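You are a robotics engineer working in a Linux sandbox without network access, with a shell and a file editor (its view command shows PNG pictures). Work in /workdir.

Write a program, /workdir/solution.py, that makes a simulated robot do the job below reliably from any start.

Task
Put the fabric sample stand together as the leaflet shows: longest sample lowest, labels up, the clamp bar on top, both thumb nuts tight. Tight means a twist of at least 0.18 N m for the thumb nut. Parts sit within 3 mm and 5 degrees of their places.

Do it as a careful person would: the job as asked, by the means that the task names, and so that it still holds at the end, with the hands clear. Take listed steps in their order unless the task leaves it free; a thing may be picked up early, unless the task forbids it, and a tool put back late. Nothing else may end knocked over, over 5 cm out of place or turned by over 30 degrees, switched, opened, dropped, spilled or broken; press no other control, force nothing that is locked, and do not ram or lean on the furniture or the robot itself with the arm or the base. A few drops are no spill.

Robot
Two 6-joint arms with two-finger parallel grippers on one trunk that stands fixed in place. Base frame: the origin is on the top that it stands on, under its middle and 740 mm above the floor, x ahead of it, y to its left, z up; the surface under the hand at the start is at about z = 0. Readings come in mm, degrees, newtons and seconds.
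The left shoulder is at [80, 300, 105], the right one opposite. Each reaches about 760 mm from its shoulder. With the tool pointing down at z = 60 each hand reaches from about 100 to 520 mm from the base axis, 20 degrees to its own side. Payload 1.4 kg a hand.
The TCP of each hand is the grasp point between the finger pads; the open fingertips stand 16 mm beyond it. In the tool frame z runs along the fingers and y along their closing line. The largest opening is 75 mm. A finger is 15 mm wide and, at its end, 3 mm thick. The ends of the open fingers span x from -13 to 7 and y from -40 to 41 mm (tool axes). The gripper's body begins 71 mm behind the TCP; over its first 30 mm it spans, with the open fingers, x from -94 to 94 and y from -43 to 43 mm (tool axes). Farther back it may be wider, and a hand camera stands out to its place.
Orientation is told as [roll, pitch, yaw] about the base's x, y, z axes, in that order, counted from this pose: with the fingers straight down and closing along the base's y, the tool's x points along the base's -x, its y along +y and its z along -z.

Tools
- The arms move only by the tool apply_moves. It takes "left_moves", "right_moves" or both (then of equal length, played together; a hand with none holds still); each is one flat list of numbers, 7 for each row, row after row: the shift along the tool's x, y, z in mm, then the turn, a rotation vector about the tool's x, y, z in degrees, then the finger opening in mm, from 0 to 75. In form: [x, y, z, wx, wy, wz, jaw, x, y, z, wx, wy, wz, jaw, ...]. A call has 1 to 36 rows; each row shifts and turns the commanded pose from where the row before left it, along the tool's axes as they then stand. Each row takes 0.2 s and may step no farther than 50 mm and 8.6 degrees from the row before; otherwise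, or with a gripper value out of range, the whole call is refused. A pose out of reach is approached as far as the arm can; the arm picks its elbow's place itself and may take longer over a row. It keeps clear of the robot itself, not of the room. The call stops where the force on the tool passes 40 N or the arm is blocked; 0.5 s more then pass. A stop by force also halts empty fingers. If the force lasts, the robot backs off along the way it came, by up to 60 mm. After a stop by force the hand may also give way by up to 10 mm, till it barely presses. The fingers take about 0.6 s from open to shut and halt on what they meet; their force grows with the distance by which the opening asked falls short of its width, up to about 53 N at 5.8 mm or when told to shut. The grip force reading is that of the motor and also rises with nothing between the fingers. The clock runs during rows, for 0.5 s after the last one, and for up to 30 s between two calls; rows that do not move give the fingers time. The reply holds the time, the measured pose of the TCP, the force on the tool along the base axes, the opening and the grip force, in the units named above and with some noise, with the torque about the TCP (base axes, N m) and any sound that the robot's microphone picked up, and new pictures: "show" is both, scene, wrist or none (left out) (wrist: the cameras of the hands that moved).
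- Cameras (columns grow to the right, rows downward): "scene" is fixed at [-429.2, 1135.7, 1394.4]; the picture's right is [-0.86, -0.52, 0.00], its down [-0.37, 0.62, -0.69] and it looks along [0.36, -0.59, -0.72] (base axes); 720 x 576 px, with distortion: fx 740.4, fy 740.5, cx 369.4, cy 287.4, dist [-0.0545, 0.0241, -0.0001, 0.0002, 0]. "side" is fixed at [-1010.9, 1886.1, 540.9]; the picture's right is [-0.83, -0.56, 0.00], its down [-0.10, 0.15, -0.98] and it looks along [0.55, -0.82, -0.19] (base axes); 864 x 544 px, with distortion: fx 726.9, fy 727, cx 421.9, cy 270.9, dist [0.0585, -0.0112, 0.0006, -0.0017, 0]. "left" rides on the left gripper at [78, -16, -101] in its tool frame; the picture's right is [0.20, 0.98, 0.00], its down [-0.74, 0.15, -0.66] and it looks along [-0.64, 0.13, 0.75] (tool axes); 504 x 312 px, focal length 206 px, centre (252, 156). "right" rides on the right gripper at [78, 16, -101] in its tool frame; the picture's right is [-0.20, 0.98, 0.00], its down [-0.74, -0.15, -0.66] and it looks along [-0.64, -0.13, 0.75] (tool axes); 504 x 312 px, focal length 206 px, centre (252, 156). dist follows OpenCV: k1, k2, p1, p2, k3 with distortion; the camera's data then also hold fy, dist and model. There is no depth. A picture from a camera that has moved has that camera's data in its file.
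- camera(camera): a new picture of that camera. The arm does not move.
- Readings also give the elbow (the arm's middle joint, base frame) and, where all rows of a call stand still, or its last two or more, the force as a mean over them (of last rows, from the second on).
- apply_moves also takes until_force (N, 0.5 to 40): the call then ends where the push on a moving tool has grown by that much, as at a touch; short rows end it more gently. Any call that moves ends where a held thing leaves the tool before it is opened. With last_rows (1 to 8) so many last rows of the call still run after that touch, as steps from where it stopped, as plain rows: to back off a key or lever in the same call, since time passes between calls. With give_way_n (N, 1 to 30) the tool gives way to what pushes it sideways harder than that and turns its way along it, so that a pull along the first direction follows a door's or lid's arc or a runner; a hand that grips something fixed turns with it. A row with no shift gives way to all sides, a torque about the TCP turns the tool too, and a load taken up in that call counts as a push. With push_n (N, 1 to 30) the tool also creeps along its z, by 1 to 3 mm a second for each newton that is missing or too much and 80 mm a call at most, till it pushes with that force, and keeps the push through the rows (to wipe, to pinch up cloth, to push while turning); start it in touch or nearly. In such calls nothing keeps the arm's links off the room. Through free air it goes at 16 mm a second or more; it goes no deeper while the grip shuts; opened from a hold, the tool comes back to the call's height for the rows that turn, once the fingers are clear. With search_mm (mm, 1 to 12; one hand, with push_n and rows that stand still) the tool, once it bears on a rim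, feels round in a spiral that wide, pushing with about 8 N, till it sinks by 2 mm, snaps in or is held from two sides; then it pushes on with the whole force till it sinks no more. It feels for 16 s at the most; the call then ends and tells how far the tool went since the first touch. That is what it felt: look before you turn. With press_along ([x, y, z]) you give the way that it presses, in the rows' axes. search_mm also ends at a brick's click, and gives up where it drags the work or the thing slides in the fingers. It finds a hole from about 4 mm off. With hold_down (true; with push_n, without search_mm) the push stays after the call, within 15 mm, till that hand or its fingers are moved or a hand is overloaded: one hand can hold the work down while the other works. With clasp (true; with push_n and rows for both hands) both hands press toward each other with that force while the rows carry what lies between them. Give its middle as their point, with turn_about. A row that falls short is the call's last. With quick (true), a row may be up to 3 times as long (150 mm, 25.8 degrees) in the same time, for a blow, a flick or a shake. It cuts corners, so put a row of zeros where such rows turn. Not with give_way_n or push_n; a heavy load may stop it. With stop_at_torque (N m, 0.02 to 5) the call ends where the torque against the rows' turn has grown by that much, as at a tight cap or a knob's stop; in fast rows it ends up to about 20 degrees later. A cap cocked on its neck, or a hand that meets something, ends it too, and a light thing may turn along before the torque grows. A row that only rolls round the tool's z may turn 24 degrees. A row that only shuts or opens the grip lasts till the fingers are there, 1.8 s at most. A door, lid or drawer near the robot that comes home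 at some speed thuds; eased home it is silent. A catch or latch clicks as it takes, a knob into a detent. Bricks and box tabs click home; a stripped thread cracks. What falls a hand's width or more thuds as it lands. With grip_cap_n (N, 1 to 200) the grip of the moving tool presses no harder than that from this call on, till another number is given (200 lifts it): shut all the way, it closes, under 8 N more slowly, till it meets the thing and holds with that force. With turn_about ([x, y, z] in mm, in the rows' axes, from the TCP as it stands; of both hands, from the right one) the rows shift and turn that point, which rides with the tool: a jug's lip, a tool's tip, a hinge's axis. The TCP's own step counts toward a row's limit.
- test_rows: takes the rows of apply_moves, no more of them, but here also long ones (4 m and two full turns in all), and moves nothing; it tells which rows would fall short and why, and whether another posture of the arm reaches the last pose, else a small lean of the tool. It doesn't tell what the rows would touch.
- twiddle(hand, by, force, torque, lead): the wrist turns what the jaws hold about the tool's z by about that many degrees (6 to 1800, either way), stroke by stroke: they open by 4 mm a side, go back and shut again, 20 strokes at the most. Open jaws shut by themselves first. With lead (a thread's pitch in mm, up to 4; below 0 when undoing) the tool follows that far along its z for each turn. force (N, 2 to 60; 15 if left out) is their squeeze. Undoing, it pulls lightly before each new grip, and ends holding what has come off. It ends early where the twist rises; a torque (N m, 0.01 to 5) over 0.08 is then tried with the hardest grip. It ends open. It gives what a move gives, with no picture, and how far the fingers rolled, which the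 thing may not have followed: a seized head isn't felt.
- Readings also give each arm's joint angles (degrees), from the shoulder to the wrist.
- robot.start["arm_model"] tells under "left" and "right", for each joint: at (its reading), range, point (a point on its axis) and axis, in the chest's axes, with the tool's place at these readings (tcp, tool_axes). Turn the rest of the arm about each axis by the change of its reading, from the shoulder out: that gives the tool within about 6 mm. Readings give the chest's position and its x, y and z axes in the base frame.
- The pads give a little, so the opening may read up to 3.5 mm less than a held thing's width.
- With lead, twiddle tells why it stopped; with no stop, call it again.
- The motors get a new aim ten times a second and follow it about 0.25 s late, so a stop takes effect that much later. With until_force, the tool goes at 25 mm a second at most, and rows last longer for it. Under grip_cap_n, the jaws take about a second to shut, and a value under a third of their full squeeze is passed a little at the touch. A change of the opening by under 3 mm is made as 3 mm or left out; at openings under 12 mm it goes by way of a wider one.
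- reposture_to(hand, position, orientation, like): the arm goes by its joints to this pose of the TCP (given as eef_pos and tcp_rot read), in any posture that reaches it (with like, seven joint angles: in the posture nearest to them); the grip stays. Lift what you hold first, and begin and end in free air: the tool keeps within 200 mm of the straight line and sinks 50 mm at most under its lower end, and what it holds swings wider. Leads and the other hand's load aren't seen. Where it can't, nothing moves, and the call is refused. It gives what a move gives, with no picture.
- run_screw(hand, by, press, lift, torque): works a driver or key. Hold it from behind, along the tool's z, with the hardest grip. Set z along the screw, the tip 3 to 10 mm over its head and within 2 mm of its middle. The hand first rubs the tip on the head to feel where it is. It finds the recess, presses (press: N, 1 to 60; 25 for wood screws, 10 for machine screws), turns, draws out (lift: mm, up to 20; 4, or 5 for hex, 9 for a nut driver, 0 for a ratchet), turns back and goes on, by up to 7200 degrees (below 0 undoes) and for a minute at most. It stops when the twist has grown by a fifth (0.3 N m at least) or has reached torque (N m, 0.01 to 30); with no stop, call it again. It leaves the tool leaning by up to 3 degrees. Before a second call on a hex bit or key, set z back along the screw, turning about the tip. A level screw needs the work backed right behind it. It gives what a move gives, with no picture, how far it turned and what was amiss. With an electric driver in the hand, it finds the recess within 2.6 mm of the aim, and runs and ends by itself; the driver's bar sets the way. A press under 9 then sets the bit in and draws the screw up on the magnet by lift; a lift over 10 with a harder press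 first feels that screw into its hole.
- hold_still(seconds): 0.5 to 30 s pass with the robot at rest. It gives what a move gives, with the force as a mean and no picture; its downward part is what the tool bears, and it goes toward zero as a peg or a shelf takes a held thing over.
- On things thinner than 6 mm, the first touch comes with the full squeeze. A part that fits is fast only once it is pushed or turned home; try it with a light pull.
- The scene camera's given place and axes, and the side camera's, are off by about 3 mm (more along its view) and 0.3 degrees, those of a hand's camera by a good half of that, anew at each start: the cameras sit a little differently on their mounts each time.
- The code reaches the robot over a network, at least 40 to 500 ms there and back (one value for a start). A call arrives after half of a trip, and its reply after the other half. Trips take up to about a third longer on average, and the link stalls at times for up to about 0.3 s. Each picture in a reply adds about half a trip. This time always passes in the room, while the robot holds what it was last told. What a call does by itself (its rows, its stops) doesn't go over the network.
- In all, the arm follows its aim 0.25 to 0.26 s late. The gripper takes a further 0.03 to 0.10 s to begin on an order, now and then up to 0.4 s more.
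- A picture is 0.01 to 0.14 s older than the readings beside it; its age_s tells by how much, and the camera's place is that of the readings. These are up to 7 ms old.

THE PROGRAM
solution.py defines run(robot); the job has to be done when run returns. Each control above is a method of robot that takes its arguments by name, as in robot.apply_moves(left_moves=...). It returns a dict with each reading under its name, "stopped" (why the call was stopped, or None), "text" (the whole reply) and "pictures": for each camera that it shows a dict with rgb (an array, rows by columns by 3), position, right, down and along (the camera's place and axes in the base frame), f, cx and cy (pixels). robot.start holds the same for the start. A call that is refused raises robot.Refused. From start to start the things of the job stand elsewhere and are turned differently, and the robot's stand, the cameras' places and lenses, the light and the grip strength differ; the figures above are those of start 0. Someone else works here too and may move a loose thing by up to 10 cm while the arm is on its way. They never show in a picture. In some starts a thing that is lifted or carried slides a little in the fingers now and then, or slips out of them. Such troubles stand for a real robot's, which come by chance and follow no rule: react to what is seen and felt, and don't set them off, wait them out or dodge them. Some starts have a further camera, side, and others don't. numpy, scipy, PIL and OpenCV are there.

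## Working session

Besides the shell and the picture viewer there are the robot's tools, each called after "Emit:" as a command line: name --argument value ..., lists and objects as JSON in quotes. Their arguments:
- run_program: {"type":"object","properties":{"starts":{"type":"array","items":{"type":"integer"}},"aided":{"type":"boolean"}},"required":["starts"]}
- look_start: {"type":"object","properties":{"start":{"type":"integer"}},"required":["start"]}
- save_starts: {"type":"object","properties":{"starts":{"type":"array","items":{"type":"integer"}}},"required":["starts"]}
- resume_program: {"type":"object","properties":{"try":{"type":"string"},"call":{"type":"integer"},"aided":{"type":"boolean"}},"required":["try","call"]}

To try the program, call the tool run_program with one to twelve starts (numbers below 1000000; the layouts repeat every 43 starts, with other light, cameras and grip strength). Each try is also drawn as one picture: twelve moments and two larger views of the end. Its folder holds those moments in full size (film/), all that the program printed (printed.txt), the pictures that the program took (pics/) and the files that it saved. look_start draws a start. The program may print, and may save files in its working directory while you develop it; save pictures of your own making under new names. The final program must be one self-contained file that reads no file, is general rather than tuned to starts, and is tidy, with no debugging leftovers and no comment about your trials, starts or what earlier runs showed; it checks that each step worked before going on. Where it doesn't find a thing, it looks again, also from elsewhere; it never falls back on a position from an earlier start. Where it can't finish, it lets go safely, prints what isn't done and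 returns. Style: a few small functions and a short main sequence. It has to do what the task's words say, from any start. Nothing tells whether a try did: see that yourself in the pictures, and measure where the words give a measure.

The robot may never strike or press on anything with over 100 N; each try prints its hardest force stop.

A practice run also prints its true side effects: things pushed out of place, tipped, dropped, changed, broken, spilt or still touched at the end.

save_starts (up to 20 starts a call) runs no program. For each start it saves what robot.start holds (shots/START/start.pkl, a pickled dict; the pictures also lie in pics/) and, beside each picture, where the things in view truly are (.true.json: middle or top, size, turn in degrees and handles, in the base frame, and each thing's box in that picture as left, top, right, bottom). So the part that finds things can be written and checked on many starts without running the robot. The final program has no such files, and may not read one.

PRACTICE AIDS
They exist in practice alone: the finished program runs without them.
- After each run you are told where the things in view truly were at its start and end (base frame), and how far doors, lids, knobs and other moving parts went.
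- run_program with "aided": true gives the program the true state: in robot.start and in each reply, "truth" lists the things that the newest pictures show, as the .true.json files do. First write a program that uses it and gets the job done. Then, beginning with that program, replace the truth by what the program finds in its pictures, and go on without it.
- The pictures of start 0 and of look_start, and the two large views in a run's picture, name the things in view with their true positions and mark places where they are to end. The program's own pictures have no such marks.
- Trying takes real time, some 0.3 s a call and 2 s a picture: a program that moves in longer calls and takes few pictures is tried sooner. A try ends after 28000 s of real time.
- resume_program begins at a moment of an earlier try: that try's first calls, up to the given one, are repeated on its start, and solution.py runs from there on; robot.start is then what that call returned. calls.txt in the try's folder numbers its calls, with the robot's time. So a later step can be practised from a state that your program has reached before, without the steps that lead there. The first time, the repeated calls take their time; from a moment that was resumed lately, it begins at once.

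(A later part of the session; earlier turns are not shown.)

```bash
cd /workdir && cat src/d_map.py src/e_arm.py
```

```text
# ---------------------------------------------------------------- the map

JOINT_ERROR = np.array([0.6, 0.7, 0.7, 1.0, 1.0, 3.5])
JOINT_DRIFT = np.array([0.08, 0.08, 0.12, 0.12, 0.12, 0.12])
BACKLASH = np.array([0.135, 0.04, 0.02, 0.03, 0.12, 0.13])
STAND_ERROR = np.array([2.0, 2.0, 3.0, 0.7, 0.8, 0.2])
BACKLASH_ERROR = np.array([0.05, 0.02, 0.02, 0.03, 0.06, 0.06])
MOUNT_ERROR = np.array([2.0, 2.0, 2.0, 0.3, 0.3, 0.3])
SCENE_ERROR = np.array([4.0, 4.0, 4.0, 0.3, 0.3, 0.3])
SCALE_ERROR = np.full(6, 0.6)
MID_JOINTS = np.array([0.0, 20.0, 80.0, 65.0, 0.0, 0.0])
HOLD_ERROR = np.array([5.0, 1.5, 2.0, 2.0, 3.0, 2.0])


class World:
    """A Kalman filter over the places of the parts and the errors of arms and cameras."""

    def __init__(self, start):
        self.parts = kit()
        self.foot = self.parts[0]
        self.mounts = {side: inv(read_pose(start, side)) @ camera_frame(start["pictures"][side]) for side in BASES}
        self.last_joints = {side: inverse(side, read_pose(start, side)) for side in BASES}
        arm_error = np.r_[JOINT_ERROR, JOINT_DRIFT, SCALE_ERROR, BACKLASH_ERROR, STAND_ERROR, MOUNT_ERROR]
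        spreads = [arm_error, arm_error, SCENE_ERROR] + [np.ones(3)] * len(self.parts)
        ends = np.cumsum([len(spread) for spread in spreads])
        slots = [slice(end - len(spread), end) for end, spread in zip(ends, spreads)]
        self.slots = dict(zip(("left", "right", "scene"), slots))
        for part, slot in zip(self.parts, slots[3:]):
            part.slot = slot
        self.state, self.covariance = np.zeros(ends[-1]), np.diag(np.concatenate(spreads)**2)

    def frame(self, part):
        return planar(*self.state[part.slot], part.base)

    def place(self, part, frame, where="table", spread=15.0):
        """Forget what was known of the part's place and start afresh from frame."""
        self.state[part.slot] = *frame[:2, 3], heading(frame[:3, 0])
        self.covariance[part.slot], self.covariance[:, part.slot] = 0, 0
        self.covariance[part.slot, part.slot] = np.diag([spread, spread, spread / 2])**2
        part.where, part.base = where, 0.0 if where == "table" else frame[2, 3]

    def lying(self):
        return [part for part in self.parts if part.where == "table"]

    def blockers(self, but=None):
        return [(part.size, self.frame(part)) for part in self.parts
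                if part.where in ("table", "stand") and part is not but]

    def joint_error(self, side, readings, slack, errors=None):
        """How far the links stand from their motors; slack runs from -1 to 1 through the gears' play."""
        offset, drift, scale, backlash = (self.state[self.slots[side]] if errors is None else errors)[:24].reshape(4, 6)
        return offset + drift + scale * (readings - MID_JOINTS) / 100 - (BACKLASH + backlash) * slack

    def stand(self, side, errors=None):
        """The shift and tilt of an arm's base."""
        base = pose((*BASES[side], 0))
        return nudged(base, (self.state[self.slots[side]] if errors is None else errors)[24:30]) @ inv(base)

    def camera(self, view, errors):
        if view.name not in BASES:
            return nudged(camera_frame(view.picture), errors)
        joints = view.readings + self.joint_error(view.name, view.readings, view.slack, errors)
        tool = self.stand(view.name, errors) @ forward(view.name, joints)
        return tool @ nudged(self.mounts[view.name], errors[30:])

    def aim_view(self, view):
        view.camera = self.camera(view, self.state[self.slots[view.name]])

    def age(self, side, joints):
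        """Let the part of an arm's error that hangs on its posture fade with the way it has gone."""
        keep = np.exp(-0.05 - norm(joints - self.last_joints[side]) / 60)
        drift = np.arange(6, 12) + self.slots[side].start
        self.state[drift] *= keep
        self.covariance[drift] *= keep
        self.covariance[:, drift] *= keep
        self.covariance[drift, drift] += (1 - keep**2) * JOINT_DRIFT**2
        self.last_joints[side] = joints

    def rows(self, view, part, by_errors, radius, blockers):
        """The misfits of one part, their weights, and how they answer to the state."""
        frame = self.frame(part)
        points, pull, misfit, weight = measure(view, part, frame, self.blockers(part) + blockers, radius)
        rows = np.zeros((len(misfit), len(self.state)))
        rows[:, self.slots[view.name]] = -twist_rows(points, pull, view.camera[:3, 3]) @ by_errors
        rows[:, part.slot] = twist_rows(points, pull, frame[:3, 3])[:, [0, 1, 5]]
        return rows, misfit, weight

    def absorb(self, view, parts, radii=(4, 3, 2, 2), blockers=()):
        """Fit the state to the edges of these parts in the view."""
        prior, information = self.state.copy(), inv(self.covariance)
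        by_errors = sensitivity(lambda errors: self.camera(view, errors), prior[self.slots[view.name]])
        total = information
        for radius in radii if parts else ():
            self.aim_view(view)
            measured = [self.rows(view, part, by_errors, radius, list(blockers)) for part in parts]
            rows, misfit, weight = (np.concatenate(column) for column in zip(*measured))
            weighted = rows.T * weight / max(1.0, radius / 2)**2
            total = information + weighted @ rows
            self.state += np.linalg.solve(total, weighted @ misfit - information @ (self.state - prior))
        self.covariance = inv(total)
        self.aim_view(view)

    def view(self, name, picture, opening=0.0, slack=0.0):
        """The picture with the best known place of its camera and with the gripper masked."""
        view = View(name, picture)
        if name in BASES:
            view.readings, view.slack = inverse(name, view.camera @ inv(self.mounts[name])), slack
            view.camera = self.mounts[name]
            finger = FINGER + [0, opening / 2, 0]
            for hull in (finger, finger * [1, -1, 1], PALM):
                view.cover(hull)
            self.age(name, view.readings)
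        self.aim_view(view)
        return view


def fit_hold(view, part, tool, hold, radii=(8, 6, 4, 3, 2, 2)):
    """The part's frame in the tool's, from its edges and holes in the hand's picture."""
    frame, moved = tool @ hold, np.zeros(6)
    axes = np.kron(np.eye(2), frame[:3, :3])
    information = axes @ np.diag(HOLD_ERROR**-2) @ axes.T
    pivot = tool[:3, 3] + FINGERTIP * tool[:3, 2]
    for radius in radii:
        points, pull, misfit, weight = measure(view, part, frame, [], radius, holes=part.kind != "nut")
        rows = twist_rows(points, pull, pivot)
        weighted = rows.T * weight / max(1.0, radius / 2)**2
        change = np.linalg.solve(information + weighted @ rows, weighted @ misfit - information @ moved)
        frame, moved = nudged(pose(pivot), change) @ pose(-pivot) @ frame, moved + change
    return inv(tool) @ frame
# ---------------------------------------------------------------- the arms

DEAD_BAND = np.array([0.25, 0.9, 0.65, 0.8, 0.75, 0.75])
LEVERS = np.array([7.5, 7.0, 5.5, 4.2, 3.0, 1.6])


class Trouble(Exception):
    """A step didn't work."""


class Arm:
    """One arm, driven in joint space with a lead that makes up for the friction in its joints."""

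    def __init__(self, robot, world, side):
        self.robot, self.world, self.side = robot, world, side
        self.reply = robot.start
        self.restart()
        self.way, self.slack, self.trim = np.zeros((3, 6))
        self.jaw = 75.0
        self.part = self.hold = None

    def sensed(self, name):
        return self.reply[f"{self.side}_{name}"]

    @property
    def readings(self):
        return inverse(self.side, read_pose(self.reply, self.side))

    @property
    def joints(self):
        """Where the links truly stand."""
        return self.readings + self.world.joint_error(self.side, self.readings, self.slack)

    @property
    def tool(self):
        return self.world.stand(self.side) @ forward(self.side, self.joints)

    @property
    def load(self):
        """The frame of the part in the hand."""
        return self.tool @ self.hold

    def solve(self, poses):
        return inverse(self.side, inv(self.world.stand(self.side)) @ poses)

    def rows_to(self, aim, step):
        """Rows that take the command to these joints, rounded as the robot rounds them."""
        for count in range(1, 200):
            poses = forward(self.side, np.linspace(self.aim, aim, count + 1))
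            changes = inv(poses[:-1]) @ poses[1:]
            if norm(changes[:, :3, 3], axis=1).max() <= step and norm(rotvec(changes[:, :3, :3]), axis=1).max() <= 8.4:
                break
        self.aim, rows = np.array(aim), []
        for target in poses[1:]:
            change = inv(self.command) @ target
            shift, turn = change[:3, 3].round(1), rotvec(change[:3, :3]).round(2)
            self.command = self.command @ pose(shift, rot(turn))
            rows.append([*shift, *turn, self.jaw])
        return np.array(rows)

    def restart(self):
        self.aim, self.command = self.readings, read_pose(self.reply, self.side)

    def play(self, aims, step=45.0, rest=1, **options):
        """Send the command through these joint values."""
        rows = np.concatenate([self.rows_to(aim, step) for aim in [*aims, *[aims[-1]] * rest]])
        for chunk in np.array_split(rows, -(-len(rows) // 36)):
            self.reply = self.robot.apply_moves(**{self.side + "_moves": chunk.ravel().tolist()}, **options)
            if self.reply["stopped"] or "out of reach" in self.reply["text"]:
                self.restart()
                raise Trouble(f"the {self.side} arm was stopped")

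    def sync(self):
        """Make sure of the commanded pose; the hand has to be in free air."""
        self.restart()
        self.reply = self.robot.reposture_to(hand=self.side, position=self.sensed("eef_pos"),
                                             orientation=self.sensed("tcp_rot"))

    def move(self, path, **options):
        """Bring the links through these angles."""
        aims, passed = [], [self.readings]
        for before, after in zip([self.joints, *path], path):
            self.way = np.where(abs(after - before) * LEVERS > 0.3, np.sign(after - before), self.way)
            passed.append(after - self.world.joint_error(self.side, after, self.way))
            aims.append(passed[-1] + self.way * DEAD_BAND + self.trim)
        self.play(aims, **options)
        self.track(passed[:-1])

    def track(self, passed):
        """Follow the play in the gears along the readings passed."""
        for change in np.diff([*passed, self.readings], axis=0):
            self.slack = np.clip(self.slack + change / BACKLASH.max(), -1, 1)

    def line(self, target, start=None, spacing=25.0, **options):
        """Move the tool straight to the target."""
        start = self.tool if start is None else start
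        twist = twist_between(start, target)
        count = int(max(norm(twist[:3]) / spacing, norm(twist[3:]) / 8)) + 1
        self.move(self.solve(np.array([nudged(start, twist * (k + 1) / count) for k in range(count)])), **options)

    def hover(self, target, rise=10.0):
        """Come to the target from above, each joint always from the same side, and learn from what is missed."""
        goal, above = self.solve(np.array([target, raised(target, rise)]))
        way = np.where(abs(goal - above) * LEVERS > 4, np.sign(goal - above), 1)
        back = above - way * np.maximum(0, 4 / LEVERS - way * (goal - above))
        self.move([above, back, back, (back + goal) / 2, goal])
        self.trim += 0.7 * np.clip(goal - self.joints, -1.5, 1.5)

    def dip(self, depth):
        """Lower the tool by the shoulder alone, which leaves its place over the stand as it is."""
        start = self.readings
        lever = norm(self.tool[:2, 3] - BASES[self.side]) - SHOULDER_OUT
        turn = np.eye(6)[1] * (np.degrees(depth / lever) + np.sign(depth) * DEAD_BAND[1])
        self.play([start + self.trim + turn * share for share in (0.4, 0.7, 1)])
        self.track([start])

    def grip(self, jaw, **options):
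        self.jaw = jaw
        self.play([self.aim], rest=2, **options)

    def look(self):
        picture = self.robot.camera(camera=self.side)["pictures"][self.side]
        return self.world.view(self.side, picture, self.sensed("width"), self.slack)
```

```bash
cd /workdir && cat src/f_plan.py x/common.py; cat lib.py devlog.py build.py
```

```text
# ---------------------------------------------------------------- room to move

LEAFLET_TILT, LEAFLET_SIZE = 29.0, (420.0, 303.0)
FINGER_BALLS = np.array([[-9, 1.5, 14, 2], [4, 1.5, 14, 2], [-10, 4, 2, 5], [2, 4, 2, 5], [-14, 8, -18, 9],
                         [0, 8, -18, 9], [-22, 14, -45, 15], [-2, 14, -45, 15]], float)
BODY_BALLS = np.array([[x, y, -86, 15] for x in (-78, -45, -12) for y in (-48, -16, 16, 48)]
                      + [[78, y, -101, 20] for y in (-16, 16)]
                      + [[35, 0, -105, 15], [-44, 0, -130, 38], [-44, 0, -175, 42]], float)
POLE_BALLS = np.array([[0, 0, 0, 64], [0, 0, 35, 60], [0, 0, 85, 42], [-160, 0, 600, 40], [-165, 0, 680, 45]]
                      + [[-0.37 * rise, 0, 110 + rise, 30] for rise in range(0, 460, 40)]
                      + [[-100, y, 660, 55] for y in (-45, 0, 45)], float)


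def placed(frames, balls):
    """Balls (x, y, z, radius) carried by frames."""
    middles = apply(frames, balls[:, :3])
    return np.concatenate([middles, np.broadcast_to(balls[:, 3:], middles.shape[:-1] + (1,))], -1)


def part_balls(part):
    rim = part.outline(step=14)[0]
    points = np.r_[rim * (1 - part.size[2] / np.array(part.size)), rim[:len(rim) // 2] * [1, 0, 0]]
    return np.c_[points + UP * part.size[2] / 2, np.full(len(points), part.size[2] / 2)]


def hand_balls(jaw):
    finger = FINGER_BALLS + [0, jaw / 2, 0, 0]
    return np.r_[finger, finger * [1, -1, 1, 1], BODY_BALLS]


def link_balls(side, joints):
    """Balls over the upper arm, the forearm and the wrist's motor."""
    points = arm_points(side, joints)
    shares = np.array([[0.35, 0.65, 0, 0], [0, 1, 0, 0], [0, 0.7, 0.3, 0], [0, 0.35, 0.65, 0], [0, 0, 1, 0]])
    forearm = points[..., 2, :] - points[..., 1, :]
    motor = points[..., 3, :] + 60 * forearm / norm(forearm, axis=-1, keepdims=True)
    middles = np.concatenate([shares @ points, motor[..., None, :]], -2)
    radii = np.broadcast_to([[45.0], [65], [65], [50], [42], [45]], middles.shape[:-1] + (1,))
    return np.concatenate([middles, radii], -1)


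def arm_balls(side, joints, carried):
    return np.concatenate([placed(forward(side, joints), carried), link_balls(side, joints)], -2)


def box(size, frame):
    """An obstacle: the frame of its middle, its half sizes, and a radius that rounds it."""
    return frame @ pose(UP * size[2] / 2), np.array(size) / 2, 0.0


def balls_as_obstacles(balls):
    return [(pose(ball[:3]), np.zeros(3), ball[3]) for ball in balls]


def fixtures(world):
    """The robot's own base, the leaflet, the wall behind it, and the posts."""
    width, length = LEAFLET_SIZE
    things = balls_as_obstacles(POLE_BALLS)
    for base in BASES.values():
        things += [box((76, 204, 5), pose((*base, 0))), box((90, 90, 150), pose((*base, 0)))]
    things += [box((8, width, length), world.leaflet @ pose(turn=rot((0, LEAFLET_TILT, 0)))),
               box((190, width, 4), world.leaflet @ pose((93, 0, 0))),
               box((200, 4000, 2000), world.leaflet @ pose((290, 0, 0)))]
    return things + [box((7, 7, z), world.frame(world.foot) @ pose((x, y, 0))) for x, y, z in POSTS]


def obstacles(world, but=()):
    parts = [part for part in world.parts if part.where in ("table", "stand") and part not in but]
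    return fixtures(world) + [box(part.size, world.frame(part)) for part in parts]


def clearance(balls, things):
    """The least gap between each set of balls and the obstacles."""
    gap = np.full(balls.shape[:-1], np.inf)
    for frame, half, radius in things:
        beyond = np.abs((balls[..., :3] - frame[:3, 3]) @ frame[:3, :3]) - half
        gap = np.minimum(gap, norm(np.maximum(beyond, 0), axis=-1) + np.minimum(beyond.max(-1), 0) - radius)
    return (gap - balls[..., 3]).min(-1)


def strain(joints):
    """A cost that grows toward the ends of the joints' ranges and with a straight elbow."""
    margin = np.minimum(joints - JOINT_LOW, JOINT_HIGH - joints)
    cost = (np.maximum(0, 1 - margin / [15, 15, 40, 10, 15, 15])**2).sum(-1) + (joints[..., 5] / 200)**2
    return np.where(margin.min(-1) < 0, np.inf, cost)


def rate(side, tools, jaw=None, things=(), rise=35.0):
    """The cost of coming down to these tool poses; endless where one is out of reach or blocked."""
    joints = inverse(side, tools)
    cost = strain(joints) + strain(inverse(side, raised(tools, rise))) / 2
    within = np.isfinite(cost)
    if things and within.any():
        gap = clearance(arm_balls(side, joints[within], hand_balls(jaw)), things)
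        cost[within] += np.where(gap < 1, np.inf, 3 * np.maximum(0, 1 - gap / 12)**2)
    return cost


# ---------------------------------------------------------------- grasps and plans

LEANS = (0, 8, 15, 20, 24, 28, 33)


@dataclass
class Plan:
    """Which arm takes a part how, and where it takes it to."""
    side: str
    grasp: np.ndarray
    target: np.ndarray
    mounts: bool


def opening(part):
    return part.size[1] + 18


def grasps(part):
    """Tool poses in the part's frame, with their costs for carrying it and for mounting it."""
    tip = pose((0, 0, -FINGERTIP))
    if part.kind == "nut":
        yaws, leans = np.array(list(product(range(0, 360, 15), LEANS))).T
        tools = [tool_pose(unit(yaw) * lean / 10 + 5 * UP, yaw, lean) for yaw, lean in zip(yaws, leans)]
        return np.array(tools) @ tip, 0 * leans, (leans / 60)**2
    reach = part.size[0] / 2 - 12
    alongs = np.linspace(-reach, reach, int(reach / 6) + 1)
    yaws, alongs, leans = np.array(list(product((0, 180), alongs, LEANS))).T
    tools = [tool_pose((along, 0, 0), yaw, lean) for yaw, along, lean in zip(yaws, alongs, leans)]
    past_hole = alongs * np.cos(np.radians(yaws)) - part.holes[0, 0]
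    mounting = (past_hole / 45)**2 + ((leans - 18) / 20)**2
    return np.array(tools) @ tip, (alongs / 70)**2 + (leans / 60)**2, mounting


def seats(world, part):
    """The frames that are right for the part on the stand."""
    foot = world.frame(world.foot)
    mounted = [other for other in world.parts if other.where == "stand"]
    height = world.foot.size[2] + 0.6 + sum(other.size[2] for other in mounted if other.kind != "nut")
    if part.kind == "nut":
        post = POSTS[-1 - sum(other.kind == "nut" for other in mounted)]
        return np.array([foot @ planar(*post[:2], yaw, post[2] - NUT_LEAD_IN) for yaw in range(0, 360, 15)])
    along = POSTS[1, 0] - part.holes[1, 0]
    return np.array([foot @ planar(along, 0, yaw, height) for yaw in ((0, 180) if part.kind == "bar" else (0,))])


def mounting_costs(world, part, side, tools):
    """For each grasp the cost of mounting the part with it, and the seat that suits it best."""
    frames = seats(world, part)
    things = obstacles(world, but=[part, world.foot] + [other for other in world.parts if other.where == "stand"])
    seated = frames[:, None] @ tools
    over_posts = raised(seated, POSTS[0, 2] + 15 - frames[0, 2, 3])
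    cost = rate(side, seated, opening(part), things, rise=0) / 2 + 2 * rate(side, over_posts, rise=8)
    return cost.min(0), frames[cost.argmin(0)]


def free_spots(world, part):
    """Frames on the table before the leaflet where the part would lie clear of everything."""
    yaws = range(0, 360, 15) if part.kind != "nut" else (0,)
    spots = np.array([planar(*spot) for spot in product(range(140, 520, 20), range(-480, 500, 20), yaws)])
    corners = np.array(list(product((-0.5, 0.5), (-0.5, 0.5), (0,)))) * part.size
    spots = spots[apply(spots, corners)[..., 0].min(-1) > 60]
    things = obstacles(world, but=[part])
    spots = spots[clearance(placed(spots, np.array([[0, 0, 4, part.size[1] / 2]])), things) > 10]
    return spots[clearance(placed(spots, part_balls(part)), things) > 14]


def plan_for(world, part):
    """The best plan that mounts the part, else one that lays it where it can be taken for mounting."""
    tools, carrying, mounting = grasps(part)
    things, jaw = obstacles(world, but=[part]), opening(part)
    pick = {side: carrying + rate(side, world.frame(part) @ tools, jaw, things) for side in BASES}
    mount, seat = {}, {}
    for side in BASES:
        cost, seat[side] = mounting_costs(world, part, side, tools)
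        mount[side] = cost + mounting
    options = []
    for side in BASES:
        best = np.argmin(pick[side] + mount[side])
        options.append((pick[side][best] + mount[side][best], Plan(side, tools[best], seat[side][best], True)))
    if min(cost for cost, _ in options) > 3.5:
        options += list(transfers(world, part, tools, pick, {side: mount[side] + carrying for side in BASES}))
    cost, plan = min(options, key=lambda option: option[0])
    return (plan, cost) if np.isfinite(cost) else (None, cost)


def transfers(world, part, tools, pick, mount):
    """Costs and plans of laying the part on a free spot from which it can be mounted."""
    spots, things, jaw = free_spots(world, part), obstacles(world, but=[part]), opening(part)

    def cheapest(costs, frames, *room):
        best = {side: np.argsort(costs[side])[:16] for side in BASES}
        totals = [costs[side][best[side]] + rate(side, frames[:, None] @ tools[best[side]], *room) for side in BASES]
        choices = [(side, index) for side in BASES for index in best[side]]
        return np.hstack(totals).min(1), [choices[k] for k in np.hstack(totals).argmin(1)]

    if len(spots):
        spots = spots[np.argsort(cheapest(pick, spots)[0] + np.minimum(cheapest(mount, spots)[0], 20))[:300]]
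        (laying, choices), taking = cheapest(pick, spots, jaw, things), cheapest(mount, spots, jaw, things)[0]
        for spot, first, second, (side, index) in zip(spots, laying, taking, choices):
            yield 2.5 + first + min(second, 20), Plan(side, tools[index], spot, False)
import sys;sys.path.insert(0,'/workdir')
import lib,pickle
from devlog import Logged,save,load
np.set_printoptions(precision=2,suppress=True,linewidth=170)
def grasp(along,lean,flip=0): return tool_pose((along,0,0),flip,lean)@pose((0,0,-FINGERTIP))
def line(arm,A,B,n=3):
    tw=twist_between(A,B)
    return [arm.solve(nudged(A,tw*k/n)) for k in range(1,n+1)]
def survey(R,arm,radii=(6,4,3,2,2),tag=''):
    w=arm.world;v=arm.look()
    near=[p for p in w.lying() if norm(w.frame(p)[:3,3]-v.camera[:3,3])<480]
    bl=[]
    if arm.part:
        h0=arm.hold;arm.hold=fit_hold(v,arm.part,arm.tool,arm.hold)
        R.say('hold change',twist_between(arm.tool@h0,arm.load),support(v,arm.part,arm.load,[]))
        bl=[(arm.part.size,arm.load)]
    T0=arm.tool
    w.absorb(v,near,radii,bl)
    R.say('tool change',twist_between(T0,arm.tool),[(p.name[:4],*np.round(support(v,p,w.frame(p),w.blockers(p)+bl),2).tolist()) for p in near if support(v,p,w.frame(p),w.blockers(p)+bl)[0]>5])
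    it=[(p,w.frame(p)) for p in near]+([(arm.part,arm.load)] if arm.part else [])
    cv2.imwrite(f'd{R.n:03d}{tag}.png',lib.draw(v,it,2,True)[...,::-1])
    return v
def settle(R,arm,T,tol=0.35,n=10):
    q=arm.solve(T)
    for i in range(n):
        e=q-arm.joints
        R.say('  settle',e,twist_between(arm.tool,T))
        if (abs(e)*LEVERS<tol*np.array([1,3,1,1,1,1])).all(): break
        arm.move([q])
def run(robot):
    R=Logged(robot)
    try: main(R)
    finally: R.dump()
def pick(R,a,p,G,first,zs=(-4,)):
    w=a.world;side=a.side;a.trim*=0
    a.move([a.solve(raised(w.frame(p)@G,110))]);survey(R,a,(16,12,8,5,3,2,2) if first else (6,4,3,2,2))
    a.line(raised(w.frame(p)@G,30));survey(R,a)
    T=w.frame(p)@G
    for i in range(3):
        a.hover(raised(T,14));e=twist_between(raised(T,14),a.tool);R.say('hover',e)
        if norm(e[:2])<1.5 and abs(e[2])<3: break
    for z in zs:
        a.line(raised(T,z),spacing=5);R.say('down',z,twist_between(T,a.tool),a.sensed('ft_force'))
    a.grip(0);R.say('grip',a.sensed('width'),a.sensed('finger_force'),twist_between(T,a.tool))
    a.part,a.hold=p,inv(a.tool)@w.frame(p);p.where='hand'
    survey(R,a);a.trim*=0
    a.line(raised(T,115))
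def tr(a,p,R):
    return [(t['centre'],t['yaw'],t['tilt']) for t in R.log[-1]['reply']['truth'] if t['size'][1]==p.size[0] or p.kind=='nut' and 'nut' in t['name'] and t['centre'][2]>12]
def thread(R,a,goal,holes,posts):
    tried=[];grid=np.array(list(product(np.arange(-5,5.1,.25),repeat=2)))
    chance=np.exp(-.5*(grid**2).sum(1)/1.3**2)+.01*np.exp(-.5*(grid**2).sum(1)/3**2)
    for i in range(40):
        gain=cv2.GaussianBlur(chance.reshape(41,41),(0,0),2).ravel();off=grid[gain.argmax()]
        a.hover(pose((*off,104))@goal@inv(a.hold))
        d=apply(a.load,holes)-posts;at=d.mean(0);yaw=twist_between(goal,a.load)[5]
        ok=gain[norm(grid-at[:2],axis=1).argmin()]>.6*gain.max() and abs(yaw)<.6 and at[2]>1.5
        R.say('hover',off,at,twist_between(goal,a.load)[3:],ok)
        if not ok: continue
        a.dip(at[2]+8);d=apply(a.load,holes)-posts;R.say('  dip',d.ravel(),a.sensed('ft_force'))
        if d[:,2].max()<-4: return d.mean(0)[:2]
        chance*=1-.85*np.exp(-(norm(grid-at[:2],axis=1)/.9)**4)
import glob,pickle,json,os,time
for _f in sorted(glob.glob('/workdir/src/[a-y]_*.py')): exec(compile(open(_f).read(),_f,'exec'))
np.set_printoptions(precision=2,suppress=True,linewidth=170)
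def truth(s):
    T={}
    for f in sorted(glob.glob(f'/workdir/shots/{s%43}/pics/*.true.json')):
        for th in json.load(open(f))['things']: T[(th['name'],tuple(th['centre']))]=th
    return list(T.values())
def true_frames(world,things):
    out={};nuts=[p for p in world.parts if p.kind=='nut']
    for t in things:
        if t['name']=='thumb nut': p=nuts.pop(0)
        elif t['name'] in('fabric sample','clamp bar','sample stand foot'): p=[p for p in world.parts if p.size[0]==t['size'][1]][0]
        else: continue
        out[p]=planar(*t['centre'][:2],t['yaw']+90)
    return out
def draw(view,items,k=2,mask=False):
    im=cv2.resize(view.picture['rgb'],None,fx=k,fy=k,interpolation=cv2.INTER_CUBIC)
    if mask:
        cs,_=cv2.findContours(cv2.resize(view.free,None,fx=k,fy=k),cv2.RETR_LIST,cv2.CHAIN_APPROX_NONE);cv2.drawContours(im,cs,-1,(255,0,255))
    for p,F in items:
        P=p.outline()[0]+[0,0,p.size[2]]
        if p.kind=='foot': P=np.r_[P,POSTS]
        elif p.kind!='nut': P=np.r_[P,p.holes]
        else: P=np.r_[P,p.outline()[0]]
        uv,z=view.project(apply(F,P))
        for u in uv[z>20]:
            if abs(u).max()<3000: cv2.circle(im,tuple(np.int32((u*k+(k-1)/2)*16)),int(14),(0,255,0),-1,cv2.LINE_AA,4)
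    return im
def sheet(ims,cols,name='/workdir/v/m.png'):
    H=max(i.shape[0] for i in ims);W=max(i.shape[1] for i in ims)
    ims=[cv2.copyMakeBorder(i,0,H-i.shape[0],0,W-i.shape[1],0) for i in ims]
    while len(ims)%cols: ims.append(ims[0]*0)
    cv2.imwrite(name,np.vstack([np.hstack(ims[i:i+cols]) for i in range(0,len(ims),cols)])[...,::-1])
def true_world(s):
    w=World(pickle.load(open(f'/workdir/shots/{s}/start.pkl','rb')));T=truth(s)
    for p,F in true_frames(w,T).items(): w.place(p,F,spread=1.0)
    l=[t for t in T if 'leaflet' in t['name']]
    w.leaflet=planar(*l[0]['centre'][:2],l[0]['yaw']+90)@pose((-93,0,0)) if l else w.frame(w.foot)@pose((215,0,0))
    return w
import pickle,time,sys
import numpy as np
class Logged:
    """wraps the robot, keeps every call and reply"""
    def __init__(s,robot,first=0):
        s._r=robot;s.start=robot.start;s.Refused=robot.Refused;s.log=[dict(name='start',kw={},reply=dict(robot.start))];s.n=first
        s.f=open('dbg.txt','w')
    def say(s,*a):
        print(f'[{s.n}]',*a,file=s.f,flush=True)
    def __getattr__(s,name):
        fn=getattr(s._r,name)
        def call(**kw):
            t=time.time();r=fn(**kw);s.n+=1
            s.log.append(dict(name=name,kw=kw,reply=dict(r),n=s.n,dt=time.time()-t))
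            if r.get('stopped') or 'out of reach' in r['text']: s.say('STOP',r['stopped'],r['text'][:300])
            return r
        return call
    def dump(s): pickle.dump(s.log,open('log.pkl','wb'))
import os,copy
def save(R,w,arms,**extra):
    d=dict(n=R.n,state=w.state,cov=w.covariance,last=w.last_joints,mounts=w.mounts,
      wd={k:v for k,v in vars(w).items() if k not in('parts','foot','slots')},
      parts=[{k:v for k,v in vars(p).items()} for p in w.parts],
      arms={s:{**{k:v for k,v in vars(a).items() if k not in('robot','world','part','reply','other')},'part':None if a.part is None else w.parts.index(a.part)} for s,a in arms.items()},extra=extra)
    f=f'/workdir/ck/{os.path.basename(os.getcwd())}_{R.n}.pkl';pickle.dump(d,open(f,'wb'));R.say('saved',f)
def load(R,f,World,Arm):
    d=pickle.load(open('/workdir/ck/'+f+'.pkl','rb'))
    st=pickle.load(open('/workdir/shots/0/start.pkl','rb'))
    w=World(st);vars(w).update(d['wd'])
    for p,v in zip(w.parts,d['parts']): vars(p).update({k:x for k,x in v.items() if k not in('size','colour')})
    arms={}
    for s,v in d['arms'].items():
        a=Arm(R,w,s);vars(a).update(v);a.part=None if v['part'] is None else w.parts[v['part']];arms[s]=a
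    R.n=d['n']
    return w,arms,d['extra']
import sys,glob
# build.py [extra files...]: joins src/[a-z]_*.py (+ extras) into solution.py
fs=sorted(glob.glob('/workdir/src/[a-y]_*.py'))+sys.argv[1:]
txt='\n\n'.join(open(f).read().rstrip('\n')+'\n' for f in fs)
open('/workdir/solution.py','w').write(txt)
```

```bash
cd /workdir; cat t/pl.py; cat x/e7.py x/e10.py; cat t/plan.py | head -40
```

```text
import sys;sys.path.insert(0,'/workdir')
from lib import *
for s in map(int,sys.argv[1:]) if sys.argv[1:] else range(43):
    w=true_world(s);out=[];t0=time.time()
    for p in w.parts[1:]:
        o=''
        for k in range(3):
            pl,c=plan_for(w,p)
            if pl is None: o+='NONE'+str(np.int32(w.state[p.slot]).tolist());break
            o+=f'{pl.side[0]}{c:.1f}'+('' if pl.mounts else '>')
            if pl.mounts: break
            w.place(p,pl.target)
        w.place(p,seats(w,p)[0],'stand');out.append(p.name[:2]+':'+o)
    print(s,int(w.state[w.foot.slot][1]),' '.join(out),round(time.time()-t0),flush=True)
def main(R):
    w,arms,_=load(R,'016_start0_24',World,Arm)
    a=arms['right'];p=a.part
    c=a.tool@np.r_[0,0,FINGERTIP,1];c=c[:3]-2*unit(42)
    R.say('centre',c,a.load[:3,3])
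    z=c[2]
    def at(ang,z): return planar(*c[:2],42+ang,z)@grasp(2,24)
    def path(a0,a1,z): return a.solve(np.array([at(g,z) for g in np.linspace(a0,a1,int(abs(a1-a0)/7.6)+2)[1:]]))
    def rep(tag): R.say(tag,twist_between(at(0,z),a.tool)[:3],[(t['centre'],t['yaw'],t['tilt']) for t in a.reply['truth'] if t['name'].endswith('foot') or 'nut' in t['name'] and t['centre'][2]>12],a.sensed('width'),a.sensed('ft_force'),a.sensed('moment'),[l for l in a.reply['text'].split('\n') if 'sound' in l or 'heard' in l])
    a.move(path(0,-45,z-3));rep('turn')
    for k in range(34):
        a.grip(42);a.move(path(-45,45,z));rep('back')
        a.grip(0);a.move(path(45,-45,z-3));rep('turn')
        z-=.2
    a.grip(42);survey(R,a);save(R,w,arms,c=c,z=z)
import time
def main(R):
    w=World(R.start)
    for p,F in lib.true_frames(w,lib.truth(0)).items(): w.place(p,F,spread=1.0)
    arms={s:Arm(R,w,s) for s in BASES}
    for a in arms.values(): a.sync()
    a=arms['right'];p=w.parts[4];G=grasp(3,24)
    pick(R,a,p,G,True,(-3,))
    goal=w.frame(w.foot)@pose((POSTS[1,0]-p.holes[1,0],0,0))
    a.move([a.solve(pose((0,-105,115))@goal@inv(a.hold))]);survey(R,a);R.say('est',a.load[:3,3],tr(a,p,R))
    goal=w.frame(w.foot)@pose((POSTS[1,0]-p.holes[1,0],0,0))
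    a.move([a.solve(raised(goal,116)@inv(a.hold))])
    save(R,w,arms)
    def D(): return (apply(a.load,p.holes*[1,1,0])-apply(w.frame(w.foot),POSTS)).mean(0)
    def T(x,y,z): return pose((x,y,98+z))@goal@inv(a.hold)
    t=np.arange(1,25)
    pats={
     'a':np.c_[t/5*np.cos(t*.6),t/5*np.sin(t*.6),np.where(t%4<2,-7,0)],
     'b':np.c_[(1.5+t/6)*np.cos(t*.7),(1.5+t/6)*np.sin(t*.7),np.where(t%2,-7,1)],
     'c':np.c_[(1.5+t/6)*np.cos(t*.7),(1.5+t/6)*np.sin(t*.7),0*t-2],
    }
    offs=[(0,0),(1.5,0),(0,1.5),(-1.5,0),(0,-1.5),(2,2),(-2,2),(2,-2),(-2,-2)]
    a.trim*=0
    for o in offs:
      for k,P in pats.items():
        t0=time.time()
        for i in range(3):
            old=a.trim.copy();a.hover(T(*o,9));a.trim=old+(a.trim-old)*[.7,0,.7,.7,.7,.7];d0=D()
            if norm(d0[:2]-o)<1.2: break
        lever=norm(a.tool[:2,3]-BASES['right'])-20;sh=np.eye(6)[1]*np.degrees(1/lever)
        start=a.readings
        a.play([start+a.trim+sh*(d0[2]+4+6.5)],step=5,rest=2);a.track([start]);d1=D();d2=d1
        if d1[2]>-3:
            a.move([a.solve(T(*(o+q[:2]),9))+sh*(9-q[2]) for q in P]+[a.solve(T(*o,9))+sh*19]);d2=D()
        t1=tr(a,p,R)
        a.move([a.solve(T(*o,18))],rest=2)
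        R.say(k,o,i,'hov',d0,'land',d1,'end',d2,'OK' if d2[2]<-3 else '--',t1[0][0],round(time.time()-t0))
    survey(R,a)
import json,glob,pickle,cv2,os
import numpy as np
def things(s):
    T={}
    for f in glob.glob(f'shots/{s}/pics/*.true.json'):
        for th in json.load(open(f))['things']:
            T[(th['name'],tuple(th['centre']))]=th
    return list(T.values())
COL={250:(120,50,30),229:(150,130,0),208:(40,140,60),187:(0,200,230),166:(40,40,210),145:(170,200,210),124:(140,140,140),102:(30,60,110)}
def draw(s):
    k=0.2
    im=np.full((220,320,3),255,np.uint8)
    P=lambda x,y:(int(160-y*k),int(200-x*k))
    for y in(300,-300):
        cv2.circle(im,P(60,y),8,(0,0,0),-1); cv2.circle(im,P(60,y),int(550*k),(200,200,200),1)
    for th in things(s):
        c=th['centre'];sz=th['size'];a=np.radians(th['yaw'])
        ex=np.array([np.cos(a),np.sin(a)]);ey=np.array([-ex[1],ex[0]])
        pts=[P(*(np.array(c[:2])+ex*sz[0]/2*i+ey*sz[1]/2*j)) for i,j in((1,1),(1,-1),(-1,-1),(-1,1))]
        col=COL.get(int(sz[1]),(0,0,0))
        if 'nut' in th['name']: col=(0,140,255)
        if 'leaf' in th['name'] or 'model' in th['name']: cv2.polylines(im,[np.array(pts)],True,(255,0,255))
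        else: cv2.fillPoly(im,[np.array(pts)],col)
        if int(sz[1]) in COL or 'foot' in th['name']:
            cv2.circle(im,P(*(np.array(c[:2])+ey*(sz[1]/2-15))),2,(255,255,255),-1)
    cv2.putText(im,str(s),(3,18),0,0.6,(0,0,0),2)
    cv2.rectangle(im,(0,0),(319,219),(0,0,0))
    return im
if __name__=='__main__':
    S=list(range(46))+[57,61]
    ims=[draw(s) for s in S]
    cv2.imwrite('v/m.png',np.vstack([np.hstack(ims[i*6:i*6+6]) for i in range(8)]))
    for s in S+[86,104]:
        d=pickle.load(open(f'shots/{s}/start.pkl','rb'))
        f=[t for t in things(s) if 'foot' in t['name']]
        l=[t for t in things(s) if 'leaf' in t['name']]
        print(s,len(d['pictures']),d['pictures']['scene']['position'],d['pictures']['scene']['f'],d['left_eef_pos'],d['right_eef_pos'],f and (f[0]['centre'],f[0]['yaw']), l and (l[0]['centre'],l[0]['yaw']),len([t for t in things(s) if 'model' not in t['name']]), [t['name'] for t in things(s) if t['tilt']])
```

View /workdir/start0/pics/000_scene.png

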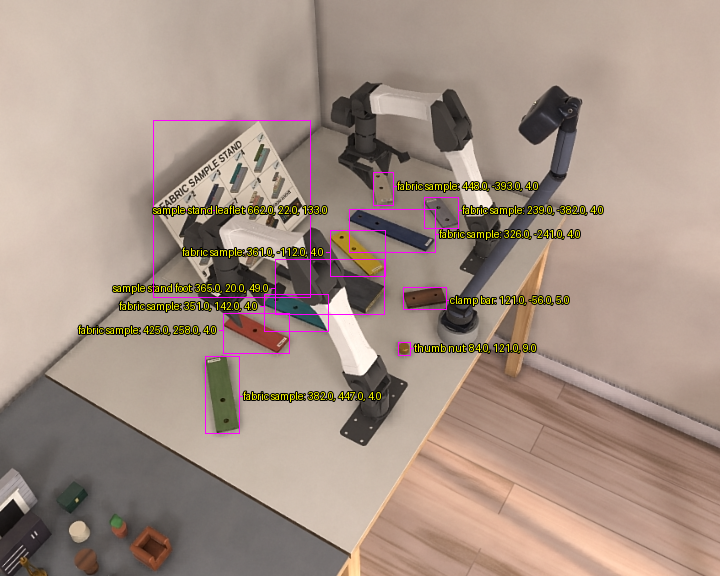

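```bash
cd /workdir && python3 t/plan.py > v/plan.txt; cut -c1-200 v/plan.txt | head -50; (timeout 1500 python3 t/pl.py $(seq 23 42) > v/pl23.txt 2>&1 &)
```

```text
0 4 [-429.2 1135.7 1394.4] 740.4 [398.0, 294.5, 127.5] [397.7, -294.2, 125.6] ([365.0, 20.0, 49.0], -90.0) ([662.0, 22.0, 133.0], -90.0) 12 []
1 4 [589.5 713.5 803.6] 642.9 [397.0, 294.4, 116.7] [398.8, -294.5, 124.7] ([365.0, -30.0, 49.0], -90.0) ([686.0, -22.0, 133.0], -89.0) 12 []
2 4 [-166.2 -467.5  999.5] 564.7 [397.3, 294.0, 116.8] [398.4, -294.5, 124.8] ([365.0, -30.0, 49.0], -90.0) ([678.0, -54.0, 133.0], -91.0) 12 []
3 4 [-270.9  463.8  773.6] 591.4 [397.6, 293.5, 114.0] [397.6, -293.8, 125.1] ([365.0, 20.0, 49.0], -90.0) ([674.0, 47.0, 133.0], -87.0) 12 []
4 4 [565.  617.7 804.7] 569.1 [398.0, 293.8, 126.8] [397.5, -294.3, 125.4] ([315.0, 20.0, 49.0], -90.0) ([605.0, 20.0, 133.0], -91.0) 12 []
5 4 [ 518.7 1598.  1017.9] 740.4 [398.0, 293.7, 108.5] [397.9, -294.2, 124.7] ([365.0, 120.0, 49.0], -90.0) ([687.0, 193.0, 133.0], -89.0) 12 []
6 4 [372.1 460.4 976.6] 498.5 [398.2, 294.7, 125.3] [397.4, -294.2, 125.3] ([365.0, -80.0, 49.0], -90.0) ([656.0, 4.0, 133.0], -87.0) 12 []
7 4 [-640.1 1703.5 1382.1] 740.4 [397.5, 294.3, 116.5] [398.1, -293.8, 124.4] ([365.0, 120.0, 49.0], -90.0) ([670.0, 106.0, 133.0], -95.0) 12 []
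8 4 [-405.3  536.5  734.3] 639.8 [398.0, 293.5, 113.6] [398.9, -293.9, 123.9] ([365.0, 20.0, 49.0], -90.0) ([667.0, 52.0, 133.0], -86.0) 12 []
9 4 [  56.6  633.6 1034.2] 533.7 [394.2, 294.2, 121.2] [398.1, -294.9, 125.0] ([365.0, 20.0, 49.0], -90.0) ([669.0, -51.0, 133.0], -95.0) 12 []
10 4 [-385.7 1083.1 1250.5] 740.4 [397.9, 296.3, 113.1] [397.9, -294.3, 124.7] ([365.0, -80.0, 49.0], -90.0) ([682.0, -27.0, 133.0], -90.0) 12 []
11 4 [ -45.3 -360.8  954.2] 515.5 [397.4, 294.4, 113.5] [399.0, -294.3, 124.4] ([315.0, 120.0, 49.0], -90.0) ([631.0, 129.0, 133.0], -89.0) 12 []
12 4 [-259.6  781.1 1150.3] 740.4 [397.6, 294.3, 117.6] [397.7, -294.2, 125.3] ([365.0, 120.0, 49.0], -90.0) ([670.0, 128.0, 133.0], -90.0) 12 []
13 4 [-303.7  476.9  688.5] 551.2 [397.6, 294.7, 117.2] [397.7, -293.8, 124.8] ([365.0, -180.0, 49.0], -90.0) ([663.0, -186.0, 133.0], -87.0) 12 []
14 4 [-201.2 1319.9 1092.6] 740.4 [396.9, 294.1, 111.9] [181.9, -529.3, 124.9] ([365.0, -180.0, 49.0], -90.0) [] 11 []
15 4 [-99.  751.8 633.8] 631.3 [398.5, 294.0, 113.8] [398.1, -293.4, 125.3] ([365.0, 70.0, 49.0], -90.0) ([684.0, 102.0, 133.0], -92.0) 12 []
16 4 [-259.8  703.5 1106.1] 740.4 [397.2, 294.6, 117.6] [397.2, -293.9, 125.1] ([365.0, -180.0, 49.0], -90.0) ([656.0, -250.0, 133.0], -99.0) 12 []
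17 4 [-12.4 359.1 987.2] 582.7 [398.0, 293.9, 120.2] [397.3, -294.6, 126.6] ([365.0, -180.0, 49.0], -90.0) ([685.0, -179.0, 133.0], -90.0) 12 []
18 4 [-607.7  150.8 1226.9] 740.4 [305.1, 294.6, 131.3] [397.4, -294.6, 124.6] ([385.0, -152.0, 49.0], -45.0) ([561.0, 125.0, 133.0], -44.0) 12 []
19 4 [-94.2  -0.9 627.8] 374.3 [397.1, 293.7, 116.2] [398.4, -293.6, 124.6] ([365.0, 20.0, 49.0], -90.0) ([679.0, 20.0, 133.0], -90.0) 12 []
20 4 [-752.2 1045.7 1293. ] 740.4 [397.5, 292.9, 126.5] [396.8, -293.8, 125.5] ([365.0, 120.0, 49.0], -90.0) ([686.0, 107.0, 133.0], -90.0) 12 []
21 4 [ -81.9 -471.6  980.8] 548.6 [398.1, 293.7, 120.5] [398.1, -294.9, 124.7] ([315.0, -30.0, 49.0], -90.0) ([632.0, -4.0, 133.0], -90.0) 12 []
22 4 [659.5 409.5 933.9] 627.0 [397.1, 294.6, 116.7] [398.2, -294.0, 124.2] ([365.0, -180.0, 49.0], -90.0) ([670.0, -216.0, 133.0], -95.0) 12 []
23 4 [-137.4  727.5 1142.2] 740.4 [397.3, 293.4, 108.0] [397.4, -294.0, 124.0] ([365.0, -80.0, 49.0], -90.0) ([681.0, -57.0, 133.0], -89.0) 12 []
24 4 [-362.4  764.3 1541.9] 740.4 [397.4, 293.4, 126.5] [397.6, -294.2, 125.6] ([365.0, -80.0, 49.0], -90.0) ([679.0, -80.0, 133.0], -90.0) 12 []
25 4 [ 26.1 616.7 969.7] 550.4 [397.9, 293.9, 118.2] [397.9, -294.5, 125.7] ([365.0, -30.0, 49.0], -90.0) ([672.0, -116.0, 133.0], -95.0) 12 []
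26 4 [-172.2  724.3 1215.8] 740.4 [397.6, 294.0, 118.1] [397.9, -295.2, 124.8] ([365.0, -180.0, 49.0], -90.0) ([682.0, -146.0, 133.0], -89.0) 12 []
27 4 [414.5 749.7 794.8] 544.5 [398.6, 293.8, 110.5] [398.1, -294.8, 124.9] ([365.0, -80.0, 49.0], -90.0) ([661.0, -34.0, 133.0], -89.0) 12 []
28 4 [-188.3 -667.8  896.2] 587.3 [397.8, 293.9, 126.3] [397.8, -294.8, 124.9] ([365.0, -180.0, 49.0], -90.0) ([679.0, -186.0, 133.0], -92.0) 12 []
29 4 [-151.7 1116.9 1051. ] 692.4 [396.9, 294.0, 117.2] [398.1, -294.4, 124.9] ([315.0, 170.0, 49.0], -90.0) ([626.0, 185.0, 133.0], -89.0) 12 []
30 4 [ 146.8  954.2 1010.9] 740.4 [396.9, 293.8, 123.2] [397.5, -294.6, 125.2] ([365.0, -80.0, 49.0], -90.0) ([677.0, -161.0, 133.0], -90.0) 12 []
31 4 [-35.2 693.3 648.1] 635.5 [397.8, 294.6, 118.6] [397.8, -294.0, 125.3] ([365.0, -80.0, 49.0], -90.0) ([679.0, -80.0, 133.0], -90.0) 12 []
32 4 [632.7 943.2 986.4] 740.4 [396.7, 294.6, 106.8] [398.1, -294.5, 124.9] ([365.0, -30.0, 49.0], -90.0) ([681.0, -38.0, 133.0], -92.0) 12 []
33 4 [-285.5 1194.6 1160.2] 740.4 [396.9, 294.2, 112.9] [398.0, -294.1, 124.2] ([365.0, -80.0, 49.0], -90.0) ([679.0, -80.0, 133.0], -90.0) 12 []
34 4 [-863.6   44.2 1568.7] 740.4 [306.5, 294.6, 120.8] [179.5, -530.5, 124.3] ([385.0, -152.0, 49.0], -45.0) ([586.0, 71.0, 133.0], -42.0) 12 []
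35 4 [-401.3  959.6 1017.8] 740.4 [397.6, 294.1, 116.8] [398.2, -294.8, 124.6] ([315.0, 120.0, 49.0], -90.0) ([607.0, 124.0, 133.0], -91.0) 12 []
36 4 [-195.3 1064.7 1435.6] 740.4 [397.7, 293.7, 117.6] [397.0, -294.7, 125.3] ([365.0, 20.0, 49.0], -90.0) ([680.0, 28.0, 133.0], -92.0) 12 []
37 4 [ 621.5 1104.   890.8] 740.4 [397.5, 293.9, 116.9] [398.2, -294.4, 124.9] ([365.0, 20.0, 49.0], -90.0) ([685.0, 10.0, 133.0], -91.0) 12 []
38 4 [258.  653.2 838.9] 526.9 [397.2, 293.9, 117.2] [397.9, -294.7, 124.7] ([365.0, -80.0, 49.0], -90.0) ([679.0, -80.0, 133.0], -90.0) 12 []
39 4 [-317.4 1122.8  940.3] 740.4 [397.8, 294.7, 116.8] [398.1, -293.9, 124.4] ([365.0, 120.0, 49.0], -90.0) ([681.0, 133.0, 133.0], -92.0) 12 []
40 4 [-315.4 -189.8  995.1] 577.9 [306.0, 294.3, 121.5] [397.5, -294.6, 125.1] ([385.0, -81.0, 49.0], -45.0) ([607.0, 141.0, 133.0], -45.0) 12 []
41 4 [572.3 529.  911.4] 533.0 [398.3, 293.9, 128.6] [398.2, -294.2, 125.3] ([365.0, -80.0, 49.0], -90.0) ([683.0, -101.0, 133.0], -91.0) 12 []
42 4 [-54.1 612.9 930.1] 538.1 [397.3, 293.4, 117.7] [398.1, -294.3, 125.2] ([315.0, 20.0, 49.0], -90.0) ([602.0, -8.0, 133.0], -92.0) 12 []
43 4 [  39.1 1170.7 1535.9] 740.4 [398.1, 294.6, 127.7] [397.8, -294.3, 125.4] ([365.0, 20.0, 49.0], -90.0) ([662.0, 22.0, 133.0], -90.0) 12 []
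44 4 [-236.8  758.6 1135.9] 740.4 [397.2, 294.5, 116.7] [398.6, -294.2, 124.8] ([365.0, -30.0, 49.0], -90.0) ([686.0, -22.0, 133.0], -89.0) 12 []
45 4 [-321.8  652.1 1208.7] 740.4 [397.3, 294.0, 116.6] [398.3, -294.8, 124.6] ([365.0, -30.0, 49.0], -90.0) ([678.0, -54.0, 133.0], -91.0) 12 []
57 4 [ 615.6  296.5 1046.1] 594.0 [396.5, 293.8, 111.7] [181.6, -529.4, 124.8] ([365.0, -180.0, 49.0], -90.0) [] 11 []
61 4 [-384.3  209.3  900.5] 647.3 [305.0, 294.5, 131.2] [397.3, -294.6, 124.6] ([385.0, -152.0, 49.0], -45.0) ([561.0, 125.0, 133.0], -44.0) 12 []
86 4 [163.8 684.7 977.2] 518.8 [398.0, 294.2, 127.9] [397.9, -294.5, 126.0] ([365.0, 20.0, 49.0], -90.0) ([662.0, 22.0, 133.0], -90.0) 12 []
104 4 [-542.4  241.9  687.1] 649.8 [305.0, 294.9, 131.4] [397.5, -294.7, 124.4] ([385.0, -152.0, 49.0], -45.0) ([561.0, 125.0, 133.0], -44.0) 12 []
```

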